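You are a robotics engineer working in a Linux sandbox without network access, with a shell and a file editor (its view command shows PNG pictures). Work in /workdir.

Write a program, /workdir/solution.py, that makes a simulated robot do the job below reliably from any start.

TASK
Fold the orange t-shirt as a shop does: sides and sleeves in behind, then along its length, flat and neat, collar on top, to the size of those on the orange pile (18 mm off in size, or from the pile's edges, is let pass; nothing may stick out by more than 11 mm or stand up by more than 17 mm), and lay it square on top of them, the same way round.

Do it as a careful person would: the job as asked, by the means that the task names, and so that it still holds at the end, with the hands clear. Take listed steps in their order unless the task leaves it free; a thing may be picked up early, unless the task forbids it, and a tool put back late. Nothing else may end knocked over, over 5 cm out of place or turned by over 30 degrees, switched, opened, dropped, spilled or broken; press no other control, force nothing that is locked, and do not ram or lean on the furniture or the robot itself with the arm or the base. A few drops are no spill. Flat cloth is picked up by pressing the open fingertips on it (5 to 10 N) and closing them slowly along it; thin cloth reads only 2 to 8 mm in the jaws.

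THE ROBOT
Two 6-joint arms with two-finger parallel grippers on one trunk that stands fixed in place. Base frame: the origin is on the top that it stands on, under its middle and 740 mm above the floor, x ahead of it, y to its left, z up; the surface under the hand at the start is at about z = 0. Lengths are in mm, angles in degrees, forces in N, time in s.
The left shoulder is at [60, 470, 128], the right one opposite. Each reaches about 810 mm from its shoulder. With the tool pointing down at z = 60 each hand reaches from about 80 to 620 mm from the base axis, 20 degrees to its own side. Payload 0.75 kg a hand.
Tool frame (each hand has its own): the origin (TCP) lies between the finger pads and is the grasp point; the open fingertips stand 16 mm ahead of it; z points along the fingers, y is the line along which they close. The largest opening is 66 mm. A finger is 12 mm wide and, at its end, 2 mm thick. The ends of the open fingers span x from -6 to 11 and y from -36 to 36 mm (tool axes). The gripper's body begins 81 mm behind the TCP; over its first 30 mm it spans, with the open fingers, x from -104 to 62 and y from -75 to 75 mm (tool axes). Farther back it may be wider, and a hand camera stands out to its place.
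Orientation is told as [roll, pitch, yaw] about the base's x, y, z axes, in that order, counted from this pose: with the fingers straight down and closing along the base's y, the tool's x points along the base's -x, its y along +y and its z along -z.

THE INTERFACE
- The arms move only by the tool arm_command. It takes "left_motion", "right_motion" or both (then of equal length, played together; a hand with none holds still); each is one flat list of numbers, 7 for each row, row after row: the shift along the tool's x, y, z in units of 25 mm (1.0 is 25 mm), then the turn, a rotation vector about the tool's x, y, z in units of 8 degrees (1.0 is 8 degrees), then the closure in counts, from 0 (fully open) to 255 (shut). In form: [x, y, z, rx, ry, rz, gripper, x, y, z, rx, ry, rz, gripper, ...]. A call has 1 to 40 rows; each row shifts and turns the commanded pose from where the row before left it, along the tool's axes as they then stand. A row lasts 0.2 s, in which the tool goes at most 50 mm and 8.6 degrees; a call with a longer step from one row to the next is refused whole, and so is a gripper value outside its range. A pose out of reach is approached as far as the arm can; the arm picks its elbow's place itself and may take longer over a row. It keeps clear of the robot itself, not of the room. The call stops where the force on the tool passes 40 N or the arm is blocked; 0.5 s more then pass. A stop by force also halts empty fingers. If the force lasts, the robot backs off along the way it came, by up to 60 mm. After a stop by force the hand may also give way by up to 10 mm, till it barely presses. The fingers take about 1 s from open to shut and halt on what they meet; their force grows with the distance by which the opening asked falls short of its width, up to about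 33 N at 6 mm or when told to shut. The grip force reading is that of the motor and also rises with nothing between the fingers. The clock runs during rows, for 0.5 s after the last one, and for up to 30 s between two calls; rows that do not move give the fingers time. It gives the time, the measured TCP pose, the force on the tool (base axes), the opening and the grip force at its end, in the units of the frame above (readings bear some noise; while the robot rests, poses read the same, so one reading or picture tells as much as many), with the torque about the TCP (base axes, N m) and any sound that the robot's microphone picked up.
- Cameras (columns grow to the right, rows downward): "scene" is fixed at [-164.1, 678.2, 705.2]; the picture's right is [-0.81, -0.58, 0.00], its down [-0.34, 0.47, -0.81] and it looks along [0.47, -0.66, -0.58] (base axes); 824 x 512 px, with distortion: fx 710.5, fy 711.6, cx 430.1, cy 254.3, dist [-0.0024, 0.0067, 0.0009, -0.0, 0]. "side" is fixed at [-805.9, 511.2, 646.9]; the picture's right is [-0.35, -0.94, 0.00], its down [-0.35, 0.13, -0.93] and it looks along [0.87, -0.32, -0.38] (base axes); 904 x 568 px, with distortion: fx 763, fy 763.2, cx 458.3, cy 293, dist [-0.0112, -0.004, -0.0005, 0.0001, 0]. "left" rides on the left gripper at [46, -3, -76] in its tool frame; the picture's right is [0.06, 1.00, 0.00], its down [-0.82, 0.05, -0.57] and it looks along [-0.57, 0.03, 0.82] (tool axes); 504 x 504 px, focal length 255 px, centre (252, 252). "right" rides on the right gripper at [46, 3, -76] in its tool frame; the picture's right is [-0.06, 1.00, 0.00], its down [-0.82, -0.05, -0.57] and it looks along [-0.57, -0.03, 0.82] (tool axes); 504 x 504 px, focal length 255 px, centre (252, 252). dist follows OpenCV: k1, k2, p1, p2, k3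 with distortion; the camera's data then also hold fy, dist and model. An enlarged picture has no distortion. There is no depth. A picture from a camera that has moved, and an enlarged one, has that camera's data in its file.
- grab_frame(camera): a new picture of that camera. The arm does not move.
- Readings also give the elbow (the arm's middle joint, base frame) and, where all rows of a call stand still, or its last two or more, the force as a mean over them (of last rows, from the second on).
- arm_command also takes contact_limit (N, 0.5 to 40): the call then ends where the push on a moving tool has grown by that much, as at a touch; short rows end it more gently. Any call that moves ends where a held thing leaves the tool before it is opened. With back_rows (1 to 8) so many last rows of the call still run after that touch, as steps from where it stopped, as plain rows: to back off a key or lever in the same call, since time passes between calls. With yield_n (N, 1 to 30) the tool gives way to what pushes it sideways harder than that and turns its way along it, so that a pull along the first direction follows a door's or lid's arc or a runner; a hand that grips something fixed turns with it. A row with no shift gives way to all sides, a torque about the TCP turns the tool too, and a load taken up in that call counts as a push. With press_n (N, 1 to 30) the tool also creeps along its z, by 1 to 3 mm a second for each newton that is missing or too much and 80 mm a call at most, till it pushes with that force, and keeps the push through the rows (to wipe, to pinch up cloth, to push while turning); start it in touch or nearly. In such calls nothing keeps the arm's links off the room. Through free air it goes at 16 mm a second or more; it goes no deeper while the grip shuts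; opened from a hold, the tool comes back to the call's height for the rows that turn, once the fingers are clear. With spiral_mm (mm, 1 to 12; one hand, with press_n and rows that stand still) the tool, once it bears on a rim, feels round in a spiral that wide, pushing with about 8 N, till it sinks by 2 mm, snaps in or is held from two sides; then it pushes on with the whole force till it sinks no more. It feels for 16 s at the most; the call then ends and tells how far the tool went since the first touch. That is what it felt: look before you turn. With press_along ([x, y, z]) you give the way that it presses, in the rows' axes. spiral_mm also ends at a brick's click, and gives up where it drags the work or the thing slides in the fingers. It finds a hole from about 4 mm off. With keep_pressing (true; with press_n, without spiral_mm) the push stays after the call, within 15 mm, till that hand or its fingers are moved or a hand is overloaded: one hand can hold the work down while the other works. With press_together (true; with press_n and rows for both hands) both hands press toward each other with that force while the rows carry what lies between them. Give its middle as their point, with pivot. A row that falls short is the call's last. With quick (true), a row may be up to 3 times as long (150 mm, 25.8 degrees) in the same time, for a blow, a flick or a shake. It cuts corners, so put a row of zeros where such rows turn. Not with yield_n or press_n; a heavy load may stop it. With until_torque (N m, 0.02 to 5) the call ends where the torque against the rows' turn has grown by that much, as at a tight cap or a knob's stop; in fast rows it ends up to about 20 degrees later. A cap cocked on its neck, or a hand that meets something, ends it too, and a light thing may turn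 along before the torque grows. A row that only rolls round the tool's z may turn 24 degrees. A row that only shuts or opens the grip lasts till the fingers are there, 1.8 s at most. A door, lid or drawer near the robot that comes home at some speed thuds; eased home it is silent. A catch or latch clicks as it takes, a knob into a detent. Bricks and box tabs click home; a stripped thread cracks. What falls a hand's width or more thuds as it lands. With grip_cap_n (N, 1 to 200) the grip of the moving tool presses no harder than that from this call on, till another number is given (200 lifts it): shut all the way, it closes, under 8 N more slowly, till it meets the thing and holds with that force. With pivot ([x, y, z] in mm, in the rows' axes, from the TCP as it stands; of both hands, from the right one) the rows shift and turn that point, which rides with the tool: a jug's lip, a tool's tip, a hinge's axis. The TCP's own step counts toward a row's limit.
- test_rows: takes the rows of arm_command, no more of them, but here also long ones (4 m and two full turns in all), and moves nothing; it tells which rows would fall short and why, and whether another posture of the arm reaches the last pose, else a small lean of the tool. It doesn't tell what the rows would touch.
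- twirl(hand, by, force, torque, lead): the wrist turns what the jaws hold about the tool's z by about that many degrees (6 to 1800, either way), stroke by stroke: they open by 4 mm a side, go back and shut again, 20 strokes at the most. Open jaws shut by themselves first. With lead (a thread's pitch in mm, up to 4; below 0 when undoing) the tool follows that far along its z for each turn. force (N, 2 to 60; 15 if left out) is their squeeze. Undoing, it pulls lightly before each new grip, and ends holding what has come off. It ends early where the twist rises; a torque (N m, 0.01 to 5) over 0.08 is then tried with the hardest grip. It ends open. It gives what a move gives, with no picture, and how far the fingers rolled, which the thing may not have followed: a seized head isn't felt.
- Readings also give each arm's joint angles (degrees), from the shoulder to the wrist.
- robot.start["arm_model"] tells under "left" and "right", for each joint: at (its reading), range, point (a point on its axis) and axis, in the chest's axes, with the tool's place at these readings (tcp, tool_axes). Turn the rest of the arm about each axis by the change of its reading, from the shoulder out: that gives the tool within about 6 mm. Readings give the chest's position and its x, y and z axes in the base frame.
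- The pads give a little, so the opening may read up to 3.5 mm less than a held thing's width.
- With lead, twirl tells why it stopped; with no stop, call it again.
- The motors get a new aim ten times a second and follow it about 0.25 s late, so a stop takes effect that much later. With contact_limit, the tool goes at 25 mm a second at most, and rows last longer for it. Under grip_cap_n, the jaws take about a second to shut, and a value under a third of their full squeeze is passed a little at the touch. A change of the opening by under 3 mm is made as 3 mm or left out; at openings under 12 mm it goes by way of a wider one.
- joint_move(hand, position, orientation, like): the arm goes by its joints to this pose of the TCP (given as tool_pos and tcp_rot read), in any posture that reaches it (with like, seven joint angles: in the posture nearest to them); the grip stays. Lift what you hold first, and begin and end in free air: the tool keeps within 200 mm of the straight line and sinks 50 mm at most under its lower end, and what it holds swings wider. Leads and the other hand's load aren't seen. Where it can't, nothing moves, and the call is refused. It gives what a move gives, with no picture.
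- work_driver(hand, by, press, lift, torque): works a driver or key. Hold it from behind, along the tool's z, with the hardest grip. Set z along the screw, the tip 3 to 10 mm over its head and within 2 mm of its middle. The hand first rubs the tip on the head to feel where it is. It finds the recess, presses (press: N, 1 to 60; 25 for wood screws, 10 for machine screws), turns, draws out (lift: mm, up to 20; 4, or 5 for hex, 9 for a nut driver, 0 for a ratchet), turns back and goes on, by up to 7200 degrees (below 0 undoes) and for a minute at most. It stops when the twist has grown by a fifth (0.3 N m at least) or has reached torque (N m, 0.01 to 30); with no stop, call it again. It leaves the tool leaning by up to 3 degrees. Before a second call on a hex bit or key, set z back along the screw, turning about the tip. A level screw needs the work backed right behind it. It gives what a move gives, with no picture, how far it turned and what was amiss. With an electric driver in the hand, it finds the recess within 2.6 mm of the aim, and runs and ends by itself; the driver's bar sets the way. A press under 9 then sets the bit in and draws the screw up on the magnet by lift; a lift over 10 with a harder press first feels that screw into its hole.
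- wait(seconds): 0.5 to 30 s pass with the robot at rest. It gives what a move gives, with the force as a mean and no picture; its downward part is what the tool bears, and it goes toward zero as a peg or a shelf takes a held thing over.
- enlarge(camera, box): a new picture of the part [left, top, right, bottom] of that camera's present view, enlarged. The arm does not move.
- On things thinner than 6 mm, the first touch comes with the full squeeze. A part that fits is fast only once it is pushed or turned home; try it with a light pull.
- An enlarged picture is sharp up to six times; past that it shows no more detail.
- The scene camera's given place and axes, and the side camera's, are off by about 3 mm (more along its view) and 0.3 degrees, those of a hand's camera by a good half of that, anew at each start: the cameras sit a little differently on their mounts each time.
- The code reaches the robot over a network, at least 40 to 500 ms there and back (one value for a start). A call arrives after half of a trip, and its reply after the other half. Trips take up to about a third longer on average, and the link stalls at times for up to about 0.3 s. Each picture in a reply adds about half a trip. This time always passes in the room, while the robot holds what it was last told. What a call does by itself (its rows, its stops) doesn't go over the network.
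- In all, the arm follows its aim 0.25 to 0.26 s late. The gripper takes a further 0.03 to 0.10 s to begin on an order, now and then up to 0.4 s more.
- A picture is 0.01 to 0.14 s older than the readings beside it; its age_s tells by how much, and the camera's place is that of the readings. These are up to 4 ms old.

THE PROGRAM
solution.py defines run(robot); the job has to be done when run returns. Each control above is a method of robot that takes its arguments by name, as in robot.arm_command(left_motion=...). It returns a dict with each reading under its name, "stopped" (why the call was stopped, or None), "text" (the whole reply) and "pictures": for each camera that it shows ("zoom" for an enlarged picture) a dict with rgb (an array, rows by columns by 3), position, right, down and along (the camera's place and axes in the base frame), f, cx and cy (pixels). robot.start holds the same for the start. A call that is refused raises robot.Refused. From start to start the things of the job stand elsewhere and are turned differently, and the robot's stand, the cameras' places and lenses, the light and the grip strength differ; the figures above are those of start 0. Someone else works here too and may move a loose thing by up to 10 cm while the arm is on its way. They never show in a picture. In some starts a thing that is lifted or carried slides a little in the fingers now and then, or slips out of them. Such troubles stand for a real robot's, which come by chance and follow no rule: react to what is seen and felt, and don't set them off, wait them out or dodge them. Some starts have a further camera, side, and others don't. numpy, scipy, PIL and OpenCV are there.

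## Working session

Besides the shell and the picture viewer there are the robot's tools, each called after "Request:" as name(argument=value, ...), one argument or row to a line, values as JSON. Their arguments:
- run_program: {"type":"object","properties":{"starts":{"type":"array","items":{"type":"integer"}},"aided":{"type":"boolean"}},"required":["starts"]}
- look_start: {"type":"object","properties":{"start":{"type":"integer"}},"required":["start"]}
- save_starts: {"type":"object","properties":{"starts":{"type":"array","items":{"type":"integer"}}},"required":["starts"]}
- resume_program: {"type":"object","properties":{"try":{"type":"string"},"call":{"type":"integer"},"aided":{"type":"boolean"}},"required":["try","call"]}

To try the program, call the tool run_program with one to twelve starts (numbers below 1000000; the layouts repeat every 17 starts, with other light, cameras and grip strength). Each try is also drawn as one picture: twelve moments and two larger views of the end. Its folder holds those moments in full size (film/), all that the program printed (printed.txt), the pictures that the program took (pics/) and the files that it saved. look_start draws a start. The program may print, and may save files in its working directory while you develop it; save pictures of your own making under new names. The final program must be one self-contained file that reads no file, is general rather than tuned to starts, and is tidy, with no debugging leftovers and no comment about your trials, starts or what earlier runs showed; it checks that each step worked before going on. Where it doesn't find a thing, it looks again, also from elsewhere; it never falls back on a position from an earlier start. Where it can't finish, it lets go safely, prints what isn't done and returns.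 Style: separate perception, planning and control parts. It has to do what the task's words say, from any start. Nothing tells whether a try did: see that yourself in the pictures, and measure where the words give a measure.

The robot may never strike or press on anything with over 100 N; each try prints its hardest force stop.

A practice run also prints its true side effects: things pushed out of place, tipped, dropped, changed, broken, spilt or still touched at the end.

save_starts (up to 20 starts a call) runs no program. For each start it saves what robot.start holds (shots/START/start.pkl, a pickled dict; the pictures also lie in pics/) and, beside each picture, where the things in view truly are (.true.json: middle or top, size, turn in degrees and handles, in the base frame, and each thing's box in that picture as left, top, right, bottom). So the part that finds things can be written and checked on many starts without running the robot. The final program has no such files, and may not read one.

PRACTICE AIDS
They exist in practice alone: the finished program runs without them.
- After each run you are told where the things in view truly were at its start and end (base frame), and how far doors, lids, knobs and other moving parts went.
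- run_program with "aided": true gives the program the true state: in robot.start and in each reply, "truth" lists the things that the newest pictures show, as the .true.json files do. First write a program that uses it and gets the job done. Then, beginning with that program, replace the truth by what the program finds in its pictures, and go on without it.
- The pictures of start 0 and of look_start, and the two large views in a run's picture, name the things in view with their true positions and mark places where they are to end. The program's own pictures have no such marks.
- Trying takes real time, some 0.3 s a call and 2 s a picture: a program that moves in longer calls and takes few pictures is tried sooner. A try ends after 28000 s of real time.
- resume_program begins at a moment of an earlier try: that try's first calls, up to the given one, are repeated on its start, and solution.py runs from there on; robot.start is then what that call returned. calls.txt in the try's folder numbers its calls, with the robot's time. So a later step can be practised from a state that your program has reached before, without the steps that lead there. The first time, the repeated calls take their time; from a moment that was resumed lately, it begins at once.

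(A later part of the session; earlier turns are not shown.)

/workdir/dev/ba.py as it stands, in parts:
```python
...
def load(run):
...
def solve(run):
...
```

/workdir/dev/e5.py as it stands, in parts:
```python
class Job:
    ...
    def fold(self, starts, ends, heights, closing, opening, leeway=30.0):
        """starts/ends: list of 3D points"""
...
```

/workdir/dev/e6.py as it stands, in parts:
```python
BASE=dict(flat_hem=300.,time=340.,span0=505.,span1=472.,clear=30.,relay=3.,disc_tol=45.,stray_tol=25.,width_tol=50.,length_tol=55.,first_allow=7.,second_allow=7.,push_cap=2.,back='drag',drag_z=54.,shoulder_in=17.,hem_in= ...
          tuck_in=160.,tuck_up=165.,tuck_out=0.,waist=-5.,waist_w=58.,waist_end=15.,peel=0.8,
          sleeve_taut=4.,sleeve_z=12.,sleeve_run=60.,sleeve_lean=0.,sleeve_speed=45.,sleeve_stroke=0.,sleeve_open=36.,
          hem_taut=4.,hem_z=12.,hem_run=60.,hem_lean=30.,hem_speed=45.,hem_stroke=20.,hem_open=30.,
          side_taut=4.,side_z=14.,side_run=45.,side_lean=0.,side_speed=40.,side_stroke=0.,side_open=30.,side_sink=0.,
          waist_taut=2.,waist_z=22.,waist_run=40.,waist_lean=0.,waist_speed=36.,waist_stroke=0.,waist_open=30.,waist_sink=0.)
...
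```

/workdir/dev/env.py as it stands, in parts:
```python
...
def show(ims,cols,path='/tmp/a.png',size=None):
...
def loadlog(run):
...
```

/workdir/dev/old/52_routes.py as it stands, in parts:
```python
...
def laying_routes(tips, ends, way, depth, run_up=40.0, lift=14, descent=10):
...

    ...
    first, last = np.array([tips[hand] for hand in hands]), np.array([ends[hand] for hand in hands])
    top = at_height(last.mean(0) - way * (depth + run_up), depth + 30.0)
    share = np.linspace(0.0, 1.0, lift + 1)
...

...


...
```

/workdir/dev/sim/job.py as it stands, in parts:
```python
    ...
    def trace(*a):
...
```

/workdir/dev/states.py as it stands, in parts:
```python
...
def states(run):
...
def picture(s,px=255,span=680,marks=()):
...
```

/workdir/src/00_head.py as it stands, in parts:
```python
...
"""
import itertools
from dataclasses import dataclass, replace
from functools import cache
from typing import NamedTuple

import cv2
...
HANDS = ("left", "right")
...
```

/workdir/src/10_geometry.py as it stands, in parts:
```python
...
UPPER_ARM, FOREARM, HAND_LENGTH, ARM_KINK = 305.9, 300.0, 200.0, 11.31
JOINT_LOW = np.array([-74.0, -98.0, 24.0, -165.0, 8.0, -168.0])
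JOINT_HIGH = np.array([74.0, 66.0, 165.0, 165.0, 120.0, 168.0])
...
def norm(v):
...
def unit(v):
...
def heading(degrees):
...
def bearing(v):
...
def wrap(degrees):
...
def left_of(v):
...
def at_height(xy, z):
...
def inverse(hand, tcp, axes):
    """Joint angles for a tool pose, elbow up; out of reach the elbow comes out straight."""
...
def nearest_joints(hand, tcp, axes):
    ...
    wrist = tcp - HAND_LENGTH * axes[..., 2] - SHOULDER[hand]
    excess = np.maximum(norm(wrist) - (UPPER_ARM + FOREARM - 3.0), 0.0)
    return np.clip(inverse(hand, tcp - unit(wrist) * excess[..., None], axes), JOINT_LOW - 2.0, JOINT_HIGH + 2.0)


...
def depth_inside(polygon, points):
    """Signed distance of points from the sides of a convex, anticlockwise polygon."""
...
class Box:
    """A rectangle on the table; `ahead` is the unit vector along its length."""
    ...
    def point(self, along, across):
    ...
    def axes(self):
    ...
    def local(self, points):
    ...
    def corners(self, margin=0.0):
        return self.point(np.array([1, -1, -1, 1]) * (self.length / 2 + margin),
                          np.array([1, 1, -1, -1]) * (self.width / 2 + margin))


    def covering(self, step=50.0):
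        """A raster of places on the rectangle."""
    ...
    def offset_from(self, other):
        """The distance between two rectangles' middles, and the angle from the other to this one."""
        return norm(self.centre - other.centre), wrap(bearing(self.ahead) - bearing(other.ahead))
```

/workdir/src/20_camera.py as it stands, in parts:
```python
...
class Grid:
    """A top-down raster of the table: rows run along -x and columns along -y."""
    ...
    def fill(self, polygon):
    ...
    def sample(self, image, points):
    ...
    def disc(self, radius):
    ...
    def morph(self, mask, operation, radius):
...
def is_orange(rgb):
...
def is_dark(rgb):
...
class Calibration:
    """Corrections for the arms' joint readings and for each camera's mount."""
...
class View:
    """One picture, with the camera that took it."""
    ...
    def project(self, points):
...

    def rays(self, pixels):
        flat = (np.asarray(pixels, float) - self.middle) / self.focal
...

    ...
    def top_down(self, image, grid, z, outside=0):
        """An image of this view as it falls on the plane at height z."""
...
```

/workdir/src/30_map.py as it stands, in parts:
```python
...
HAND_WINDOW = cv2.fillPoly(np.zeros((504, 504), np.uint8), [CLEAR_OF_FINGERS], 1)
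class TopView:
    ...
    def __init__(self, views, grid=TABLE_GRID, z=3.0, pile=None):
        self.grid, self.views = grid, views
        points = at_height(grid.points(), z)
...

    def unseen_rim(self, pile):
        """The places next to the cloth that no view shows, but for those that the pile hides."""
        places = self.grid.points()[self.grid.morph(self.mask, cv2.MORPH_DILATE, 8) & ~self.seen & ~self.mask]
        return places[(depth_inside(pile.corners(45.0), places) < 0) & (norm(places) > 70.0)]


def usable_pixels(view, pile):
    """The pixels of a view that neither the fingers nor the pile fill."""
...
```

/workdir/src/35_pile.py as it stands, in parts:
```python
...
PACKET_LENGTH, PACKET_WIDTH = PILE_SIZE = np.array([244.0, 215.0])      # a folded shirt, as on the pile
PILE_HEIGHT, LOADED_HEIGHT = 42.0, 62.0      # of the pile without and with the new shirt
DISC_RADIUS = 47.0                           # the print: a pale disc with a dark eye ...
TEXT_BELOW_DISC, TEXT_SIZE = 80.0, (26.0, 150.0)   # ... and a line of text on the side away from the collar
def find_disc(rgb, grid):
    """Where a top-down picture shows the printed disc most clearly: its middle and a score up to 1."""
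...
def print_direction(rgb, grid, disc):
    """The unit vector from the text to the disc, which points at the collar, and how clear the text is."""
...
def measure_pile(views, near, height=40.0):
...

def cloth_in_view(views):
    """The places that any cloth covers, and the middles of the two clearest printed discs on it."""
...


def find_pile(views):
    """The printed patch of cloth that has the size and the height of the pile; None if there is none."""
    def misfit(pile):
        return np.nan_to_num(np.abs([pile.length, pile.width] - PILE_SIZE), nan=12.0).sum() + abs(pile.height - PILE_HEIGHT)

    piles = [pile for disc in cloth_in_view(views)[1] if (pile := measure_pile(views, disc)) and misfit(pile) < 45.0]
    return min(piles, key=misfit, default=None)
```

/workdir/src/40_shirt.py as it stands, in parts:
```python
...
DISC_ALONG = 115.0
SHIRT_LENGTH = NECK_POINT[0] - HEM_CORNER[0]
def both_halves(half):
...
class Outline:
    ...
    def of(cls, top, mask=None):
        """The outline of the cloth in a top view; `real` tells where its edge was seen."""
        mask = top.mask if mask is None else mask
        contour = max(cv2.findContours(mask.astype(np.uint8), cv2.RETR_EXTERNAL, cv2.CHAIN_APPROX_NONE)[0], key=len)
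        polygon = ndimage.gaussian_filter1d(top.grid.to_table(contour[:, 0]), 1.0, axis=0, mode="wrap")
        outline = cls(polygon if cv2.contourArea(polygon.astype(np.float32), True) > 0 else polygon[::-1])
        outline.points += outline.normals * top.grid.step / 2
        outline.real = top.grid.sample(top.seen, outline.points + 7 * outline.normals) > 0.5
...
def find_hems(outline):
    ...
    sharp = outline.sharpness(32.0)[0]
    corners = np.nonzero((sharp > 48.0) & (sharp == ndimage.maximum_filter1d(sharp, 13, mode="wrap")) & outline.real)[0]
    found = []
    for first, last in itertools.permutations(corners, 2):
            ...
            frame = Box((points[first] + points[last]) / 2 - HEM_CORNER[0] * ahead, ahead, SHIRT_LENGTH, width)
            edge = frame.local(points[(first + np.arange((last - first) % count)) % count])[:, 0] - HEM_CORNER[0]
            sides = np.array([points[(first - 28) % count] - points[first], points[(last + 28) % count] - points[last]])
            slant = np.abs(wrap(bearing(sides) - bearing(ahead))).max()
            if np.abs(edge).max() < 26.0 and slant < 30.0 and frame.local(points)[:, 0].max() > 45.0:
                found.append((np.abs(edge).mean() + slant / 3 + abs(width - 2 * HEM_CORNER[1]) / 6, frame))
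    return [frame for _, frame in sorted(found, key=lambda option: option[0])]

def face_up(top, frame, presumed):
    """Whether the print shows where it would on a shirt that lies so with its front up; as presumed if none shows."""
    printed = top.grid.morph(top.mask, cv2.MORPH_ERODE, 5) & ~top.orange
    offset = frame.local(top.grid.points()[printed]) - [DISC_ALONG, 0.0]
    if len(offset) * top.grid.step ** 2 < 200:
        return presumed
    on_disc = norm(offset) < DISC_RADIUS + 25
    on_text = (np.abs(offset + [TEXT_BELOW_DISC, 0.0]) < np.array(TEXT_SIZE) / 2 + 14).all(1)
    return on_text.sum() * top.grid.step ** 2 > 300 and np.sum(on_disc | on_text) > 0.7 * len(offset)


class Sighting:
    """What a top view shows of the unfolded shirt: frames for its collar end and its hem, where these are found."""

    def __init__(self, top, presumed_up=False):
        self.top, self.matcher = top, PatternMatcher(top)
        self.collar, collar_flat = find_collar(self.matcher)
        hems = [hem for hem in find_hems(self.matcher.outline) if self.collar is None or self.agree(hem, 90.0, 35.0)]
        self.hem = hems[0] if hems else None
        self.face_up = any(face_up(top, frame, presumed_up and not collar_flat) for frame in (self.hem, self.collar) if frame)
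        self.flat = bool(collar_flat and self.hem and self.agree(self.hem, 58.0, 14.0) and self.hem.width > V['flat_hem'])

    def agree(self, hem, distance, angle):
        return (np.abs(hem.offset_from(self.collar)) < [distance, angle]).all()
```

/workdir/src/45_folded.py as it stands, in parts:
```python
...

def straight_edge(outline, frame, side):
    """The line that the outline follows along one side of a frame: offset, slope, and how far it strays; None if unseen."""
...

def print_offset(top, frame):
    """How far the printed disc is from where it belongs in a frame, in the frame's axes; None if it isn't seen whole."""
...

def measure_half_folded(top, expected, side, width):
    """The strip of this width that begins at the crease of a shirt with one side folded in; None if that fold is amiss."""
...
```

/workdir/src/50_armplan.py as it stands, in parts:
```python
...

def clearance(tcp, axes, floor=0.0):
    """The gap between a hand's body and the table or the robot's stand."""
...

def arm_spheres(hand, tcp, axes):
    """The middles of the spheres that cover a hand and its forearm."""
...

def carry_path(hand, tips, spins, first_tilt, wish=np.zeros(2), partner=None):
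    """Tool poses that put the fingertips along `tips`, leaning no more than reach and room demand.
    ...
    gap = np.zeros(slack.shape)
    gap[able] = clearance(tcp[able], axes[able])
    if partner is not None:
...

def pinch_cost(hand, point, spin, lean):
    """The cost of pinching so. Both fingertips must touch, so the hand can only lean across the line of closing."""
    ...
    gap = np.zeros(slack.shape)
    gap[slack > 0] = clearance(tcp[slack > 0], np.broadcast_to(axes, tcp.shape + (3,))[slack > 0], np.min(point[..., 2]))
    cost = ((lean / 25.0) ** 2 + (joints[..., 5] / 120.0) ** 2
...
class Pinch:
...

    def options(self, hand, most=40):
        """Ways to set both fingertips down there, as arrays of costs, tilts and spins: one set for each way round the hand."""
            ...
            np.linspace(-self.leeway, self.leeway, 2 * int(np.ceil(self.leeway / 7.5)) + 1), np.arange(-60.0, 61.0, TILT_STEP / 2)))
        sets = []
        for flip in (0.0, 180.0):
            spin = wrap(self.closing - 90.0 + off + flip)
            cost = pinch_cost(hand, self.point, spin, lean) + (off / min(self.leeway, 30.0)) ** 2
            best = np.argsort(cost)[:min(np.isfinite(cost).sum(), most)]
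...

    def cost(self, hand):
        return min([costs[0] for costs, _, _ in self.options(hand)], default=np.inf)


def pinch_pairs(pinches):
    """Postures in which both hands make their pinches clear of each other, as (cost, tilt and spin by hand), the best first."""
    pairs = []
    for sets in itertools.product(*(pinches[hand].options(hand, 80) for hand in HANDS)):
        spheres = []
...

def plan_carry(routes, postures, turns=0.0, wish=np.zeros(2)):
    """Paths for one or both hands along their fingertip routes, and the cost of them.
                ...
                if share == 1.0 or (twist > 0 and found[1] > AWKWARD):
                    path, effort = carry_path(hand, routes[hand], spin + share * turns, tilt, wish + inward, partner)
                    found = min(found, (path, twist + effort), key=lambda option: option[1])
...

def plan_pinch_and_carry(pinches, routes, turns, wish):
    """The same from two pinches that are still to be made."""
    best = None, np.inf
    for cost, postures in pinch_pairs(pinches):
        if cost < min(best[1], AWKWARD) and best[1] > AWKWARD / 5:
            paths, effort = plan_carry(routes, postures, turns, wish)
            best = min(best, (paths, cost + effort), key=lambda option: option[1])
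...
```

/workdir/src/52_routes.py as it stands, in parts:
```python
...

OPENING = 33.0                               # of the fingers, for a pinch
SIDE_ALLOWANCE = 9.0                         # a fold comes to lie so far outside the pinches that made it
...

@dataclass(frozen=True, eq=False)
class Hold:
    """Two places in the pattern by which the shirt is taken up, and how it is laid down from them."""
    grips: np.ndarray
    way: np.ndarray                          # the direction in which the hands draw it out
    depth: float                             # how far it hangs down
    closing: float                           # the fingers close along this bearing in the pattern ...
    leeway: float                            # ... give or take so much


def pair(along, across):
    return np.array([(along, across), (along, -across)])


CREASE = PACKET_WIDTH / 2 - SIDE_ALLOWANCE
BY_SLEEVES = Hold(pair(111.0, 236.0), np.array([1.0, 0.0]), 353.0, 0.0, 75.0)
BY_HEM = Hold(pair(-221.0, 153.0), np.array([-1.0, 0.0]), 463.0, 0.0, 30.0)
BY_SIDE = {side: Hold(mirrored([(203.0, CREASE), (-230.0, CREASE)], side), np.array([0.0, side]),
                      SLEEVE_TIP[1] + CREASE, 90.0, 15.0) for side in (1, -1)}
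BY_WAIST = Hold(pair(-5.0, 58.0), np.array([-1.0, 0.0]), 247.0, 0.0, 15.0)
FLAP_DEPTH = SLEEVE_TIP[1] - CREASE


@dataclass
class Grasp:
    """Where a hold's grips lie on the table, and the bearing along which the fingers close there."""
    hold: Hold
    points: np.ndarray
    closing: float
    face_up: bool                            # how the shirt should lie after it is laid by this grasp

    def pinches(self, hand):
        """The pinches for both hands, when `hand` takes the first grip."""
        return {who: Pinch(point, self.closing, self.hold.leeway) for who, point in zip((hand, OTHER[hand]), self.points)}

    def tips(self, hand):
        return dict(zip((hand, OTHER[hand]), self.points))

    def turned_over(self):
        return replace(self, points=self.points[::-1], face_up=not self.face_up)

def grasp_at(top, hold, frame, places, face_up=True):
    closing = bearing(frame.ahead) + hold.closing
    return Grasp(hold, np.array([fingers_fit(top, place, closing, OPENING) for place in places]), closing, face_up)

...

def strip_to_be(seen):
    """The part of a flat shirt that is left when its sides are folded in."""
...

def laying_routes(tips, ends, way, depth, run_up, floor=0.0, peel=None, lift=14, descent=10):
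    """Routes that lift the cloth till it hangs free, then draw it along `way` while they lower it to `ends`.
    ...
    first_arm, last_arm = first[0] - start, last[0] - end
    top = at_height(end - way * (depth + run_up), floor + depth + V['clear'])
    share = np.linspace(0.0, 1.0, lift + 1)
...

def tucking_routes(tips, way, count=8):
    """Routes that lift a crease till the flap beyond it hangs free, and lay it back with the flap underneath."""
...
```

```bash
cd /workdir; cat > /tmp/q.py <<'E'
import pickle,glob,numpy as np
for d in sorted(glob.glob('runs/0*/log.pkl')):
    if d[5:8] in('013','003'): continue
    P=pickle.load(open(d,'rb')); L=P[0] if len(P)==2 else P; last={}; n=0; touched=False; dragged=False; out=[]
    for name,k,o in L:
        if name=='note':
            if str(o).startswith(('pinch')): touched=True
            if str(o).startswith(('drag','push')): dragged=True
            continue
        n+=1
        if name=='arm_command' and min(o['left_tool_pos'][2],o['right_tool_pos'][2])<70: touched=True
        for t in o.get('truth') or []:
            c=np.array(t['centre'][:2]); nm='shirt' if t['name'][0]=='o' else 'top' if t['centre'][2]>20 else 'bot'
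            if nm in last and np.linalg.norm(c-last[nm][0])>20 and (not touched if nm=='shirt' else not dragged): out.append((nm,last[nm][1],n,round(float(np.linalg.norm(c-last[nm][0])))))
            last[nm]=(c,n)
    if out: print(d.split('/')[1],out[:4])
E
python3 /tmp/q.py | cut -c1-300; sed -n '/^6[4-9] /,/^75 /p' runs/014_start6/trace.txt | cut -c1-200
```

```text
005_start13 [('bot', 30, 34, 26), ('top', 30, 34, 60)]
012_start1 [('top', 252, 253, 60), ('bot', 252, 253, 43)]
012_start12 [('top', 157, 158, 34)]
014_start6 [('top', 73, 74, 25), ('top', 74, 75, 42)]
64 arm_command rows=4 t=147.2 real=24 {} l:[594.3, 274.8, 75.7] F[-13.4, 5.1, -2.5] g36.5 r:[464.4, -216.1, 26.2] F[-2.0, -2.0, -0.6] g36.0
65 arm_command rows=4 t=148.9 real=13 {} l:[591.8, 275.5, 127.3] F[5.3, -1.2, -3.0] g36.5 r:[464.4, -217.0, 84.7] F[-0.1, -0.4, -6.0] g36.0
66 arm_command rows=10 t=151.7 real=4 {'quick': True} l:[354.8, 362.1, 414.3] F[6.5, -0.9, 5.1] g66.0 r:[259.3, -170.1, 409.8] F[2.0, 3.6, 1.4] g66.0
67 grab_frame {'camera': 'left'} real=1
68 grab_frame {'camera': 'right'} real=1
69 arm_command rows=6 t=154.6 real=3 {'quick': True} l:[400.5, 133.3, 384.1] F[-8.4, 6.3, -7.3] g66.0 r:[423.7, -273.4, 404.4] F[-8.8, -1.3, -8.5] g66.0
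70 grab_frame {'camera': 'left'} real=1
71 grab_frame {'camera': 'right'} real=1
# inspect shake 4
# truth [[454.0, -233.0, 16.0], [348.0, 57.0, 12.0], [610.0, 293.0, 7.0], [181.0, 30.0, 4.0], [363.0, 249.0, 2.0]] 62.0 47.0
# seen collar  None  
# options [(999, False, 'l'), (50, False, 'r'), (51, False, 'l'), (999, False, 'r')]
# lay plan sleeve 60.0 12.5 55.7
# lay sleeve right [[209.5, 29.6, 0.0], [592.7, 290.6, 0.0]] [226.0, 0.0] 180.0
72 arm_command rows=13 t=162.1 real=5 {'quick': True} l:[592.9, 287.6, 74.4] F[-0.2, 0.4, 2.4] g33.0 r:[214.2, 29.8, 63.5] F[-3.5, -10.9, -0.1] g33.0
73 arm_command rows=3 t=163.5 real=4 {} l:[596.7, 285.5, 45.1] F[6.6, -2.9, 8.8] g32.5 r:[216.1, 30.7, 32.7] F[0.3, 2.5, 3.3] g33.0
74 arm_command rows=4 t=165.2 real=14 {} l:[593.2, 287.7, 20.5] F[11.6, -4.1, 12.9] g32.5 r:[214.5, 26.4, 18.6] F[4.0, 10.6, 9.7] g32.8
75 arm_command rows=2 t=166.4 real=11 {} l:[592.9, 287.9, 20.1] F[9.7, -4.2, 14.4] g32.8
```

```bash
cd /workdir; cat > /tmp/q.py <<'E'
exec(open('/workdir/dev/states.py').read()); exec(open('/workdir/dev/e6.py').read()); V=BASE
for r in ['014_start6','012_start1','012_start12']:
    L,X=pickle.load(open(f'runs/{r}/log.pkl','rb')); n=0; last=None; print(r,X['pile']['centre'],bearing(X['pile']['ahead'])); note=''
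    for name,k,o in L:
        if name=='note': note=o[:40] if o.split()[0] in('lay','draw','shake','stack','drag','first','second','pinched') else note; continue
        n+=1
        P=[(t['centre'][:2],t['yaw']+90) for t in o.get('truth') or [] if t['name'][0]=='f']
        if len(P)==2 and (last is None or np.abs(np.array(P[0][0])-last[0][0]).max()>6):
            print('  ',n,P,note,*( [o['left_tool_pos'],o['left_tcp_rot'],o['right_tool_pos']] if 'left_tool_pos' in o else [])); last=P
s=[s for s in states('014_start6') if s['call']==71][0]
show([picture(s,600,800,[(Outline.of(s['top']).points,(0,255,255)),(s['pile'].corners(),(255,0,0)),(np.array([592.7,290.6]),(255,255,255))])],1)
E
python3 /tmp/q.py | cut -c1-250
```

```text
014_start6 [503.5 397.5] 154.30216132419397
   1 [([504.0, 395.0], 156.0), ([494.0, 404.0], 154.0)]  [304.5, 401.7, 325.6] [0.2, 0.6, 0.0] [395.5, -470.5, 203.5]
   74 [([526.0, 384.0], 154.0), ([491.0, 407.0], 153.0)] lay sleeve right [[209.5, 29.6, 0.0], [5 [596.7, 285.5, 45.1] [-1.7, -0.4, 27.2] [216.1, 30.7, 32.7]
   75 [([496.0, 414.0], 149.0), ([481.0, 415.0], 151.0)] lay sleeve right [[209.5, 29.6, 0.0], [5 [593.2, 287.7, 20.5] [-1.8, -0.7, 27.4] [214.5, 26.4, 18.6]
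   78 [([481.0, 415.0], 151.0), ([497.0, 414.0], 149.0)] pinched right [0.3, 2.6, -1.5] 3.0 [-14. [125.4, 240.0, 29.5] [4.0, 8.3, 83.7] [127.1, -239.7, 31.5]
   87 [([497.0, 414.0], 149.0), ([481.0, 415.0], 151.0)] lay hem right [[463.6, -152.4, 0.0], [44 [442.5, 132.2, 71.3] [-0.4, 0.3, -87.1] [463.0, -158.3, 75.1]
   89 [([481.0, 415.0], 151.0), ([497.0, 414.0], 149.0)] lay hem right [[463.6, -152.4, 0.0], [44 [448.0, 129.9, 18.8] [0.1, -0.4, -86.8] [463.4, -153.5, 18.9]
   92 [([497.0, 414.0], 149.0), ([481.0, 415.0], 151.0)] pinched right [0.1, -0.3, -0.2] 7.0 [0.0 [601.1, 140.8, 23.0] [9.0, -10.0, -113.7] [496.0, -148.2, 17.9]
   118 [([481.0, 415.0], 151.0), ([497.0, 414.0], 149.0)] second left [[218.1, 184.1, 0.0], [448.1 [222.3, 183.8, 71.8] [-0.2, -0.7, -57.8] [450.2, -174.5, 75.7]
   134 [([497.0, 414.0], 149.0), ([481.0, 415.0], 151.0)] pinched left [2.4, 1.8, -0.4] 7.0 [0.0,  [373.9, 355.8, 377.7] [-5.9, 24.0, -160.8] [332.4, -128.9, 497.8]
   147 [([496.0, 134.0], 150.0), ([481.0, 136.0], 152.0)] drag plan 0.3 [-135.0, 255.0] [492.5, 134.3, 52.3] [-0.5, -1.1, -21.8] [329.2, -453.8, 255.4]
   155 [([479.0, 134.0], 152.0), ([494.0, 132.0], 150.0)] stack [[209.1, -70.6, 0.0], [289.5, -18. [287.1, -21.3, 67.0] [-0.2, 26.8, 31.5] [210.0, -74.4, 73.5]
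   160 [([494.0, 132.0], 150.0), ([479.0, 134.0], 152.0)] pinched right [-2.5, -2.1, -2.8] 7.2 [3. [312.4, 231.1, 329.4] [-0.1, 26.4, 51.9] [247.3, 141.3, 300.0]
012_start1 [518. 237.] 146.26732413121454
   1 [([524.0, 236.0], 149.0), ([513.0, 244.0], 146.0)]  [257.6, 329.8, 363.4] [0.3, 0.5, 0.0] [395.5, -471.0, 203.6]
   21 [([513.0, 244.0], 146.0), ([524.0, 236.0], 149.0)]  [154.4, 215.4, 36.1] [-0.6, 8.5, -23.1] [336.3, -453.5, 262.7]
   28 [([524.0, 236.0], 149.0), ([513.0, 244.0], 146.0)] draw left [226.0, 16.0] 90.0 22.0 [226.5, 513.8, 91.1] [-6.4, -9.0, 2.1] [267.5, 66.5, 68.6]
   45 [([513.0, 244.0], 146.0), ([524.0, 236.0], 149.0)] shake 463.6 [130.0, -32.0] 180.0 10.8 [140.6, 194.5, 27.7] [-9.7, -0.9, -85.8] [141.3, -256.4, 29.0]
   47 [([524.0, 236.0], 149.0), ([513.0, 244.0], 146.0)] shake 463.6 [130.0, -32.0] 180.0 10.8 [139.2, 198.5, 88.7] [-13.3, 1.2, -85.7] [137.3, -263.0, 91.2]
   55 [([513.0, 244.0], 146.0), ([524.0, 236.0], 149.0)] shake 463.6 [130.0, -32.0] 180.0 10.8 [156.6, 179.7, 34.0] [0.6, 12.2, -43.4] [337.2, -451.8, 259.9]
   61 [([524.0, 236.0], 149.0), ([513.0, 244.0], 146.0)] draw left [226.0, 16.0] 90.0 22.5 [228.4, 512.4, 91.8] [-5.6, -9.6, -4.1] [199.2, 59.4, 64.9]
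   78 [([513.0, 244.0], 146.0), ([524.0, 236.0], 149.0)] shake 425.3 [130.0, -32.0] 180.0 11.8 [143.4, 178.1, 26.7] [-7.9, -10.6, -99.8] [140.7, -240.9, 29.1]
   80 [([524.0, 236.0], 149.0), ([513.0, 244.0], 146.0)] shake 425.3 [130.0, -32.0] 180.0 11.8 [138.9, 182.1, 86.8] [-11.8, -9.6, -99.3] [136.8, -244.5, 91.0]
   91 [([513.0, 244.0], 146.0), ([524.0, 236.0], 149.0)] pinched left [0.5, 2.0, -1.4] 11.9 [0.0, [209.9, 189.3, 30.4] [12.4, -3.5, -120.9] [94.7, -26.6, 27.0]
   93 [([524.0, 236.0], 149.0), ([513.0, 244.0], 146.0)] pinched left [0.5, 2.0, -1.4] 11.9 [0.0, [209.5, 194.8, 93.4] [11.7, -2.9, -120.9] [91.2, -29.7, 81.2]
   117 [([513.0, 244.0], 146.0), ([524.0, 236.0], 149.0)] draw left [226.0, 16.0] 90.0 30.1 [226.2, 509.6, 90.5] [-1.6, -10.9, -27.1] [327.3, -457.3, 272.6]
   120 [([524.0, 236.0], 149.0), ([513.0, 244.0], 146.0)] draw left [226.0, 16.0] 90.0 30.1 [225.3, 509.7, 88.8] [-1.8, -10.8, -27.0] [291.3, 168.8, 96.5]
   150 [([513.0, 244.0], 146.0), ([524.0, 236.0], 149.0)] draw left [226.0, 16.0] 90.0 30.2 [230.6, 509.1, 92.0] [-5.2, -4.9, -30.3] [333.7, -450.2, 259.8]
   153 [([524.0, 236.0], 149.0), ([513.0, 244.0], 146.0)] draw left [226.0, 16.0] 90.0 30.2 [229.9, 508.8, 90.6] [-5.3, -4.8, -30.3] [312.8, 77.2, 64.6]
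   157 [([513.0, 244.0], 146.0), ([524.0, 236.0], 149.0)] shake 449.5 [130.0, -48.0] 180.0 9.5 [140.8, 170.3, 30.0] [-13.8, 1.2, -42.0] [136.4, -265.2, 29.7]
   159 [([524.0, 236.0], 149.0), ([513.0, 244.0], 146.0)] shake 449.5 [130.0, -48.0] 180.0 9.5 [136.6, 175.8, 89.8] [-15.2, 4.8, -41.9] [134.4, -269.6, 91.5]
   184 [([513.0, 244.0], 146.0), ([524.0, 236.0], 149.0)] pinched left [-0.8, 2.7, -5.2] 3.2 [-10. [90.4, 156.0, 29.5] [-6.9, -22.9, -119.1] [42.5, -140.3, 26.6]
   186 [([524.0, 236.0], 149.0), ([513.0, 244.0], 146.0)] pinched left [-0.8, 2.7, -5.2] 3.2 [-10. [88.8, 163.0, 88.3] [-18.3, -26.6, -115.8] [37.0, -149.3, 82.7]
   253 [([556.0, 287.0], 153.0), ([538.0, 279.0], 149.0)] pinched left [-2.0, 1.7, -4.1] 8.1 [-28. [566.5, 285.1, 66.1] [1.2, -1.9, -56.9] [360.6, -220.2, 554.9]
   254 [([564.0, 298.0], 153.0), ([546.0, 289.0], 149.0)] pinched left [-2.0, 1.7, -4.1] 8.1 [-28. [575.9, 297.5, 65.3] [1.3, -2.1, -57.1] [360.1, -219.7, 555.5]
012_start12 [337.9 436.9] 142.24375253205255
   1 [([335.0, 434.0], 143.0), ([326.0, 445.0], 140.0)]  [412.1, 397.6, 262.0] [0.2, 0.8, 0.0] [395.5, -470.6, 203.2]
   158 [([331.0, 468.0], 146.0), ([323.0, 462.0], 142.0)] pinched left [-1.1, -1.1, 0.8] 3.3 [0.0, [328.6, 536.2, 60.7] [0.3, 0.3, 3.0] [281.1, -162.4, 466.8]
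```

View /tmp/a.png

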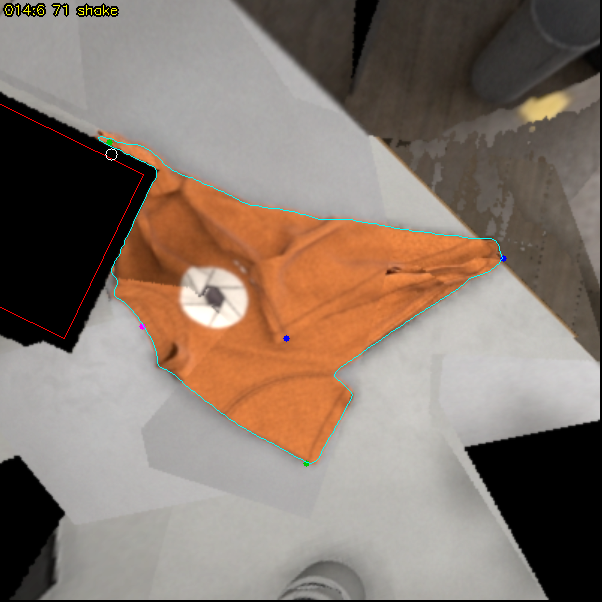

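```bash
cd /workdir; cp -r src /tmp/src_before_rework; cat > /tmp/q.py <<'E'
exec(open('/workdir/dev/env.py').read())
import multiprocessing as mp
def go(r):
    L,X=loadlog(r); c=Calibration(L[0][2]); c.values=X['cal']; views=[]; out=[]; truth=None
    for name,k,o in L[1:]:
        if name=='grab_frame': views.append(View(k['camera'],o['pictures'][k['camera']],c)); truth=o.get('truth') or truth
        if name=='note' and o.startswith('stack'): break
        if name=='note' and o.split()[0] in('pile','pileat'):
            n=12 if o.split()[0]=='pile' else int(o.split()[-1]); T=[t for t in truth if t['name'][0]=='f' and t['centre'][2]>20]
            if not T: continue
            T=Box(np.array(T[0]['centre'][:2]),heading(T[0]['yaw']+90),244,215); vs=views[-n:]
            p=measure_pile(vs,T.centre)
            if p is None: continue
            g=Grid(T.centre-200,T.centre+200,1.5); ds=[find_disc(v.top_down(v.rgb,g,p.height),g) for v in vs]; d=np.median([d for d,s in ds if s>0.55],0)
            out.append([*T.local(p.centre),p.offset_from(T)[1],*T.local(d),p.height,p.length,p.width])
    return out
with mp.get_context('fork').Pool(2) as p: R=np.array(sum(p.map(go,[r.split('/')[-1] for r in sorted(glob.glob('runs/014*'))]),[]))
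print('centre(al,ac) ang disc(al,ac) h L W'); print(R); print(np.nanmean(R,0),np.nanstd(R,0))
E
OMP_NUM_THREADS=1 python3 /tmp/q.py
```

```text
centre(al,ac) ang disc(al,ac) h L W
[[  5.2   3.   -3.7  -3.    8.2  35.9 230.  212. ]
 [  4.    2.7  -2.5  -4.3   9.1  33.5 234.  209. ]
 [ -0.7  -4.   -0.8 -10.6   4.5  35.3 235.  207. ]
 [ -3.3  -3.1  -0.4 -11.4   6.8  37.9 229.  209. ]
 [ -1.5  -1.4  -1.6 -10.2   4.6  35.9 232.  210. ]
 [ -5.1  -3.6  -1.7 -13.4   5.6  35.5 234.  206.7]
 [ -1.5   4.   -2.3 -10.4  12.3  35.5 231.  209. ]
 [ -0.9   1.9   1.9  -9.4  12.7  35.7 237.  209. ]
 [ -1.5   7.1  -1.9 -11.1  12.6  36.8 232.    nan]
 [  1.6  -0.1  -2.   -8.1   6.9  32.7 235.  211. ]
 [  2.8  -2.2  -1.1  -9.7   4.6  32.  239.  210. ]
 [ -3.3  -2.   -2.2 -14.2   4.7  36.3 235.  209. ]
 [  0.1  -2.7  -2.6  -8.5   5.9  34.9 232.  208.4]
 [  0.7  -3.   -1.4  -9.2   6.   36.  232.  209.1]
 [  0.8  -3.6  -2.1  -9.2   6.   35.5 234.  211. ]
 [  1.6  -2.3  -1.4  -8.    5.7  33.3 235.  206.3]
 [ -0.2  -0.   -0.   -9.6   7.7  34.5 232.1 209. ]
 [  1.   -0.1  -0.9 -10.6   5.4  35.1 232.  207. ]
 [  1.9  -4.3  -1.5  -8.4   6.   35.5 234.  204. ]
 [ -4.    0.7  -2.4 -12.6   7.5  36.2 232.  208. ]]
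[ -0.1  -0.6  -1.5  -9.6   7.1  35.2 233.3 208.7] [2.6 3.  1.1 2.6 2.6 1.4 2.3 1.8]
```

```bash
cd /workdir; python3 - <<'E'
import re
def sub(f,a,b,n=1):
    s=open(f).read(); assert a in s,(f,a[:60]); open(f,'w').write(s.replace(a,b) if n==0 else s.replace(a,b,n))
def cut(f,a,b,new):
    s=open(f).read(); i=s.index(a); j=len(s) if b is None else s.index(b,i); open(f,'w').write(s[:i]+new+s[j:])
# ---------- head, geometry
sub('src/00_head.py','import itertools\n','import itertools\nimport re\n')
sub('src/00_head.py','from typing import NamedTuple\n','')
sub('src/10_geometry.py','''(UPPER_ARM + FOREARM - 3.0), 0.0)
    return np.clip(inverse(hand, tcp - unit(wrist) * excess[..., None], axes), JOINT_LOW - 2.0, JOINT_HIGH + 2.0)''','''(UPPER_ARM + FOREARM - 5.0), 0.0)
    return np.clip(inverse(hand, tcp - unit(wrist) * excess[..., None], axes), JOINT_LOW - 0.5, JOINT_HIGH + 0.5)''')
sub('src/10_geometry.py','margin))\n\n\n    def covering','margin))\n\n    def covering')
sub('src/10_geometry.py','''wrap(bearing(self.ahead) - bearing(other.ahead))
''','''wrap(bearing(self.ahead) - bearing(other.ahead))

    def moved_like(self, before, after):
        """This rectangle after the move that took another one from `before` to `after`."""
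        return replace(self, centre=after.point(*before.local(self.centre)), ahead=before.axes() @ self.ahead @ after.axes())

''')
sub('src/30_map.py','self.grid, self.views = grid, views','self.grid, self.pile = grid, pile')
sub('src/30_map.py','def unseen_rim(self, pile):','def unseen_rim(self):')
sub('src/30_map.py','places[(depth_inside(pile.corners(45.0)','places[(depth_inside(self.pile.corners(45.0)')
sub('src/30_map.py','else mask\n\n\n\ndef','else mask\n\n\ndef')
# ---------- pile
cut('src/35_pile.py','@dataclass\nclass Pile','def cloth_in_view','''@dataclass
class Print(Box):
    """The print on a shirt that lies face up: the middle of its disc, the way to the collar, and its height."""
    height: float = 0.0


def sharpest(views, point, count=5):
    """The views that show most detail at this point, the best first."""
    def detail(view):
        sight = point - view.position
        return view.shows(point) * view.focal[0] * sight[2] ** 2 / norm(sight) ** 3

    return sorted(views, key=detail, reverse=True)[:count]


def find_print(views, near, height):
    """The print near a place and at about this height, from the rays of all views that show it; None if none does."""
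    grid = Grid(near - 190.0, near + 190.0, 1.5)
    sightings = []
    for view in views:
        disc, score = find_disc(view.top_down(view.rgb, grid, height), grid)
        if score > 0.55:
            sight = at_height(disc, height) - view.position
            sightings.append((view, unit(sight), view.focal[0] * sight[2] ** 2 / norm(sight) ** 3))
    if not sightings:
        return None
    seen, rays, weights = (list(part) for part in zip(*sightings))
    rays, weights, origins = np.array(rays), np.array(weights) ** 2, np.array([view.position for view in seen])
    across_ray = np.eye(3) - rays[:, :, None] * rays[:, None]
    trust, prior = weights / weights.max(), np.diag([0.0, 0.0, 0.01])
    for _ in range(6):
        middle = np.linalg.solve(np.einsum("n,nij->ij", trust, across_ray) + prior,
                                 np.einsum("n,nij,nj->i", trust, across_ray, origins) + prior[2] * height)
        miss = norm(np.einsum("nij,nj->ni", across_ray, middle - origins))
        trust = weights / weights.max() / (1 + (miss / 3.0) ** 2)
    grid = Grid(middle[:2] - 135.0, middle[:2] + 135.0, 1.5)
    directions = [print_direction(seen[k].top_down(seen[k].rgb, grid, middle[2]), grid, middle[:2]) for k in np.argsort(-trust)[:5]]
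    ahead = unit(sum(direction * score ** 2 for direction, score in directions))
    return Print(middle[:2], ahead, 2 * DISC_RADIUS, 2 * DISC_RADIUS, middle[2])


def measure_pile(views, mark):
    """The outline of the folded shirt that bears this print; None if its edges aren't seen."""
    views = sharpest(views, at_height(mark.centre, mark.height), 7)
    slants = np.array([edge_lines(view, mark)[1:, 1] for view in views])
    if np.isnan(slants).all():
        return None
    frame = replace(mark, ahead=heading(bearing(mark.ahead) + 0.6 * np.nanmedian(slants)))
    reaches = np.fmin.reduce([edge_lines(view, frame)[:, 0] for view in views]).reshape(2, 2)
    offsets = (reaches - PILE_SIZE[:, None] / 2) * [1, -1]
    if np.isnan(offsets).all(1).any():
        return None
    return Box(frame.point(*np.nanmean(offsets, 1)), frame.ahead, *reaches.sum(1))


def edge_lines(view, mark):
    """The cloth's edges ahead of, behind, left and right of a print: how far out, and how slanted."""
    grid = Grid(mark.centre - 200.0, mark.centre + 200.0, 1.0)
    rgb = view.top_down(view.rgb, grid, mark.height - 10.0)
    usable = view.top_down(usable_pixels(view, None) * np.uint8(255), grid, mark.height - 10.0) > 250
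    orange = is_orange(rgb)
    bare = ~orange & (rgb.max(-1) > 42) & usable
    out, aside = np.arange(175.0, 80.0, -1.0), np.linspace(-75.0, 75.0, 31)
    lines = np.full((4, 2), np.nan)
    for line, way in zip(lines, (mark.ahead, -mark.ahead, left_of(mark.ahead), -left_of(mark.ahead))):
        spots = mark.centre + out[:, None, None] * way + aside[:, None] * left_of(way)
        edge = (grid.sample(orange, spots) > 0.5).argmax(0)
        clear = (edge > 5) & (grid.sample(bare, spots)[edge - 5, np.arange(len(aside))] > 0.5)
        if clear.sum() > 15:
            line[:] = np.percentile(out[edge[clear]], 90), -np.degrees(np.polyfit(aside[clear], out[edge[clear]], 1)[0])
    return lines


''')
cut('src/35_pile.py','def find_pile',None,'''def find_pile(views):
    """The printed patch of cloth that has the size and the height of the pile, and its print; None if there is none."""
    best = 45.0, None
    for disc in cloth_in_view(views)[1]:
        mark = find_print(views, disc, PILE_HEIGHT)
        outline = mark and measure_pile(views, mark)
        if outline:
            misfit = np.nan_to_num(np.abs([outline.length, outline.width] - PILE_SIZE), nan=12.0).sum() + abs(mark.height - PILE_HEIGHT)
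            if misfit < best[0]:
                best = misfit, (replace(outline, length=PACKET_LENGTH, width=PACKET_WIDTH), mark)
    return best[1]


def overhangs(views, pile):
    """How far cloth stands out over the pile's front, rear, left and right edges, as (edge, place along it) arrays.

    Returns the distances, the places on the edges, and the edges' outward directions.
    """
    outward = np.array([pile.ahead, -pile.ahead, left_of(pile.ahead), -left_of(pile.ahead)])
    halves = np.repeat(PILE_SIZE / 2, 2)
    aside = np.linspace(-1.0, 1.0, 21) * (halves[::-1, None] - 6.0)
    places = pile.centre + (halves[:, None] * outward)[:, None] + aside[..., None] * left_of(outward)[:, None]
    out = np.arange(-25.0, 70.0)
    points = at_height(places[:, :, None] + out[:, None] * outward[:, None, None], PILE_HEIGHT + 6.0)
    free = np.zeros(points.shape[:-1], bool)
    for view in views:
        bare = usable_pixels(view, None) & ~is_orange(view.rgb) & ~is_dark(view.rgb)
        column, row = np.moveaxis(view.project(points), -1, 0)
        free |= ndimage.map_coordinates(bare.astype(np.float32), [row, column], order=1) > 0.5
    return out[0] + np.cumprod(~free, -1).sum(-1), places, outward
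''')
sub('src/20_camera.py','''    def rays(self, pixels):''','''    def shows(self, point):
        column, row = np.round(self.project(point)).astype(int)
        inside = 0 <= row < self.rgb.shape[0] and 0 <= column < self.rgb.shape[1]
        return inside and (self.name not in HANDS or HAND_WINDOW[row, column] > 0)

    def rays(self, pixels):''')
# ---------- shirt
f='src/40_shirt.py'
sub(f,' & outline.real)[0]\n    found',')[0]\n    found')
sub(f,'''            edge = frame.local(points[(first + np.arange((last - first) % count)) % count])[:, 0] - HEM_CORNER[0]
''','''            between = (first + np.arange((last - first) % count)) % count
            edge = frame.local(points[between])[:, 0] - HEM_CORNER[0]
''')
sub(f,'''            if np.abs(edge).max() < 26.0 and slant < 30.0 and frame.local(points)[:, 0].max() > 45.0:
''','''            if (np.abs(edge).max() < 26.0 and slant < 30.0 and frame.local(points)[:, 0].max() > 45.0
                    and outline.real[between].mean() > 0.8):
''')
cut(f,'def face_up',None,'''def face_up(top, frame, presumed):
    """Whether the print shows where it would on a shirt that lies so with its front up; as presumed if none shows."""
    value = top.rgb.max(-1)
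    at_a_fold = top.grid.morph(top.mask, cv2.MORPH_CLOSE, 56) & (value > 1.05 * np.median(value[top.mask]))
    offset = frame.local(top.grid.points()) - [DISC_ALONG, 0.0]
    on_disc = norm(offset) < DISC_RADIUS + 25
    on_text = (np.abs(offset + [TEXT_BELOW_DISC, 0.0]) < np.array(TEXT_SIZE) / 2 + 14).all(-1)
    printed = ~top.orange & (top.grid.morph(top.mask, cv2.MORPH_ERODE, 5) | (at_a_fold & on_disc))
    whole, in_place, text = (np.sum(printed & part) * top.grid.step ** 2 for part in (True, on_disc | on_text, on_text))
    return presumed if whole < 200 else bool(text > 300 and in_place > 0.7 * whole)


def print_offset(top, frame):
    """How far the printed disc is from where it belongs in a frame, in the frame's axes; None if it isn't seen whole."""
    near = norm(top.grid.points() - frame.point(DISC_ALONG, 0.0)) < 130.0
    disc, score = find_disc(top.rgb * near[..., None], top.grid)
    return frame.local(disc) - [DISC_ALONG, 0.0] if score > 0.5 else None


BODY = both_halves(np.array([(-195.0, 138.0), (165.0, 138.0), (222.0, 62.0), (205.0, 30.0)]))


def find_flat(top, hem):
    """The frame of a shirt whose whole body lies spread, face up, from this hem on; None if it doesn't."""
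    offset = print_offset(top, hem)
    if offset is None or abs(offset[0]) > 50.0 or abs(offset[1]) > 45.0 or hem.width < 300.0:
        return None
    disc = hem.point(DISC_ALONG + offset[0], offset[1])
    ahead = unit(disc - hem.point(HEM_CORNER[0], 0.0))
    frame = shirt_frame(disc - DISC_ALONG * ahead, bearing(ahead))
    bare = top.grid.fill(frame.point(*BODY.T)) & top.seen & ~top.mask
    beyond = top.mask & ~top.grid.morph(top.grid.fill(frame.point(*PATTERN_POLYGON.T)), cv2.MORPH_DILATE, 36)
    trace("flat", offset, bare.sum() * 4, beyond.sum() * 4)
    return frame if (bare | beyond).sum() * top.grid.step ** 2 < 500 else None


class Sighting:
    """What a top view shows of the unfolded shirt: frames for its collar end and its hem, where these are found."""

    def __init__(self, top, presumed_up=False):
        self.top, self.matcher = top, PatternMatcher(top)
        self.collar, collar_flat = find_collar(self.matcher)
        hems = [hem for hem in find_hems(self.matcher.outline)
                if self.collar is None or (np.abs(hem.offset_from(self.collar)) < [90.0, 35.0]).all()]
        self.hem = hems[0] if hems else None
        self.flat = self.hem and find_flat(top, self.hem)
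        self.face_up = any(face_up(top, frame, presumed_up and not collar_flat) for frame in (self.flat, self.hem, self.collar) if frame)
''')
# ---------- folded
f='src/45_folded.py'
sub(f,'def straight_edge(','''# With both sides folded in, the strip is so wide at its waist. It narrows towards the collar,
# since the shoulders open out a little while they hang free in the last fold.
STRIP_WIDTH, TAPER = 202.0, 0.022


def half_width(along):
    return STRIP_WIDTH / 2 - TAPER * along


def straight_edge(''')
cut(f,'def print_offset','def measure_half','')
cut(f,'def measure_half',None,'''def is_regular(top, strip, strays):
    """Whether a strip with such uneven creases is straight enough, has its full length and has the print in its middle."""
    disc = print_offset(top, strip)
    trace("regular", strip.length, strip.width, strays, disc)
    return disc is not None and norm(disc) < V['disc_tol'] and strays < V['stray_tol'] and abs(strip.length - SHIRT_LENGTH) < V['length_tol']


def measure_half_folded(top, expected, side):
    """The strip that begins at the crease of a shirt with one side folded in; None if that fold is amiss."""
    crease = straight_edge(Outline.of(top), expected, side)
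    if crease is None:
        return None
    offset, slope, strays = crease
    angle = bearing(expected.ahead) + side * np.degrees(np.arctan(slope + TAPER))
    strip = centred(top, Box(expected.point(0.0, side * (offset - STRIP_WIDTH / 2)), heading(angle), SHIRT_LENGTH, STRIP_WIDTH))
    hem, shoulder = cloth_ends(top, strip, -side * STRIP_WIDTH / 2)
    trace("half", offset, np.degrees(slope), hem, shoulder)
    return strip if is_regular(top, strip, strays) and shoulder - hem > 395.0 else None


def measure_strip(top, expected):
    """The strip that is left with both sides folded in; None if it isn't straight, even and of the right size."""
    outline = Outline.of(top)
    edges = [straight_edge(outline, expected, side) for side in (1, -1)]
    if None in edges:
        return None
    (left, left_slope, left_strays), (right, right_slope, right_strays) = edges
    angle = bearing(expected.ahead) + np.degrees(np.arctan((left_slope - right_slope) / 2))
    strip = centred(top, Box(expected.point(0.0, (left - right) / 2), heading(angle), SHIRT_LENGTH, left + right))
    ends = np.array([HEM_CORNER[0], SHOULDER_END[0]])
    misfit = strip.width + (left_slope + right_slope) * ends - 2 * half_width(ends)
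    trace("strip", strip.width + (left_slope + right_slope) * ends, misfit)
    return strip if is_regular(top, strip, max(left_strays, right_strays)) and np.abs(misfit).max() < V['width_tol'] else None
''')
# ---------- arm planning
f='src/50_armplan.py'
cut(f,'def clearance','def arm_spheres','''def clearance(tcp, axes, pile=None):
    """The gap between a hand's body and the table, the robot's stand or the pile."""
    centres, radii = hand_spheres(tcp, axes), HAND_SPHERES[:, 3]
    gap = np.minimum(sphere_gap(centres, radii, STAND_SPHERES[:, :3], STAND_SPHERES[:, 3]), (centres[..., 2] - radii)[..., 1:].min(-1))
    if pile is not None:
        beside, above = np.maximum(-depth_inside(pile.corners(), centres), 0.0), np.maximum(centres[..., 2] - PILE_HEIGHT, 0.0)
        gap = np.minimum(gap, (np.hypot(beside, above) - radii).min(-1) + 4.0)
    return gap


''')
sub(f,'def carry_path(hand, tips, spins, first_tilt, wish=np.zeros(2), partner=None):','def carry_path(hand, tips, spins, first_tilt, pile, wish=np.zeros(2), partner=None):')
sub(f,'gap[able] = clearance(tcp[able], axes[able])','gap[able] = clearance(tcp[able], axes[able], pile)')
sub(f,'def pinch_cost(hand, point, spin, lean):','def pinch_cost(hand, point, spin, lean, pile=None):')
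sub(f,', np.min(point[..., 2]))',', pile)')
sub(f,'def options(self, hand, most=40):','def options(self, hand, pile, most=40):')
sub(f,'''        sets = []
        for flip''','''        if self.point[2] < PILE_HEIGHT and depth_inside(pile.corners(), self.point) > -28.0:
            return []
        sets = []
        for flip''')
sub(f,'pinch_cost(hand, self.point, spin, lean)','pinch_cost(hand, self.point, spin, lean, pile)')
sub(f,'def cost(self, hand):','def cost(self, hand, pile):'); sub(f,'in self.options(hand)]','in self.options(hand, pile)]')
sub(f,'def pinch_pairs(pinches):','def pinch_pairs(pinches, pile):'); sub(f,'options(hand, 80)','options(hand, pile, 80)')
sub(f,'def plan_carry(routes, postures, turns=0.0, wish=np.zeros(2)):','def plan_carry(routes, postures, turns, pile):')
sub(f,'tilt, wish + inward, partner)','tilt, pile, inward, partner)')
sub(f,'def plan_pinch_and_carry(pinches, routes, turns, wish):','def plan_pinch_and_carry(pinches, routes, turns, pile):')
sub(f,'in pinch_pairs(pinches):','in pinch_pairs(pinches, pile):'); sub(f,'plan_carry(routes, postures, turns, wish)','plan_carry(routes, postures, turns, pile)')
# ---------- holds
f='src/52_routes.py'
cut(f,'OPENING = 33','@dataclass\nclass Grasp','''SIDE_ALLOWANCE = 7.0                         # a fold comes to lie so far outside the pinches that made it
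WAIST_ALLOWANCE = 30.0                       # the same for the thick fold across the strip
TAUT = 4.0                                   # each hand draws so much outward to keep the cloth between them straight


@dataclass(frozen=True)
class Touch:
    """How the fingers pinch cloth up and let it go."""
    opening: float = 33.0
    force: float = 10.0
    rows: int = 4                            # the time that they take to shut
    height: float = 12.0                     # at which they let go ...
    release: float = 36.0                    # ... by opening so far ...
    stroke: float = 0.0                      # ... and drawing on by so much, which smooths the edge


@dataclass(frozen=True, eq=False)
class Hold:
    """Two places in the pattern by which the shirt is taken up, and how it is laid down from them."""
    grips: np.ndarray
    way: np.ndarray                          # the direction in which the hands draw it out
    depth: float                             # how far it hangs down
    closing: float                           # the fingers close along this bearing in the pattern ...
    leeway: float                            # ... give or take so much
    touch: Touch = Touch()
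    run_up: float = 60.0                     # how far its lower end is drawn along the table
    speed: float = 45.0


def pair(along, across):
    return np.array([(along, across), (along, -across)])


def on_crease(along, side):
    return np.array([along, side * (half_width(along) - SIDE_ALLOWANCE)])


BY_SLEEVES = Hold(pair(111.0, 236.0), np.array([1.0, 0.0]), 353.0, 0.0, 75.0)
BY_HEM = Hold(pair(-221.0, 153.0), np.array([-1.0, 0.0]), 463.0, 0.0, 30.0, Touch(height=7.0, release=20.0, stroke=35.0))
BY_SIDE = {side: Hold(np.array([on_crease(203.0, side), on_crease(-230.0, side)]), np.array([0.0, side]), SLEEVE_TIP[1] + 100.0,
                      90.0, 15.0, Touch(height=14.0, release=30.0), 45.0, 40.0) for side in (1, -1)}
BY_WAIST = Hold(pair(3.0, STRIP_WIDTH / 2 - 28.0), np.array([-1.0, 0.0]), 247.0, 0.0, 15.0,
                Touch(opening=66.0, force=12.0, rows=7, height=22.0, release=30.0), 40.0, 36.0)
FLAP_DEPTH = SLEEVE_TIP[1] - 100.0


''')
sub(f,'fingers_fit(top, place, closing, OPENING)','fingers_fit(top, place, closing, hold.touch.opening)')
cut(f,'def strip_to_be','def laying_routes','''def side_grasp(top, strip, side):
    """The grasp along the crease that is still to be made on this side of a strip."""
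    hem, shoulder = (cloth_ends(top, strip, on_crease(along, side)[1])[end] for end, along in enumerate((HEM_CORNER[0], SHOULDER_END[0])))
    return grasp_at(top, BY_SIDE[side], strip, [strip.point(*on_crease(along, side)) for along in (shoulder - 17.0, hem + 12.0)])


def waist_grasp(top, strip):
    return grasp_at(top, BY_WAIST, strip, strip.point(*(BY_WAIST.grips + pair(0.0, (strip.width - STRIP_WIDTH) / 2)).T))


''')
sub(f,"depth + V['clear'])","depth + 30.0)")
cut(f,'def tucking_routes',None,'''def tucking_routes(tips, way, height, count=8):
    """Routes that lift a crease till the flap beyond it hangs free, and lay it back with the flap underneath."""
    middle, routes = np.mean(list(tips.values()), 0), {}
    for hand, tip in tips.items():
        taut = tip + TAUT * unit(tip - middle)
        top = taut + at_height(-way * V['tuck_in'], V['tuck_up'])
        routes[hand] = np.vstack([np.linspace(tip, top, count + 1), np.linspace(top, at_height(taut, height), count + 1)[1:]])
    return routes
''')
E
grep -n "OPENING\|CREASE" src/*.py | grep -v FULL_ | cut -c1-150
```

```text
src/75_skills.py:75:        force = self.press(poses, OPENING, 10.0)
src/75_skills.py:102:    def let_go(self, hands=None, stroke=np.zeros(2), opening=OPENING + 3.0):
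src/80_job.py:90:        return Pinch(fingers_fit(top, place - 14.0 * pointing, closing, OPENING), closing, 90.0)
src/80_job.py:97:        point = fingers_fit(top, pinch.point[:2], spin + 90.0, OPENING, 24.0)
```

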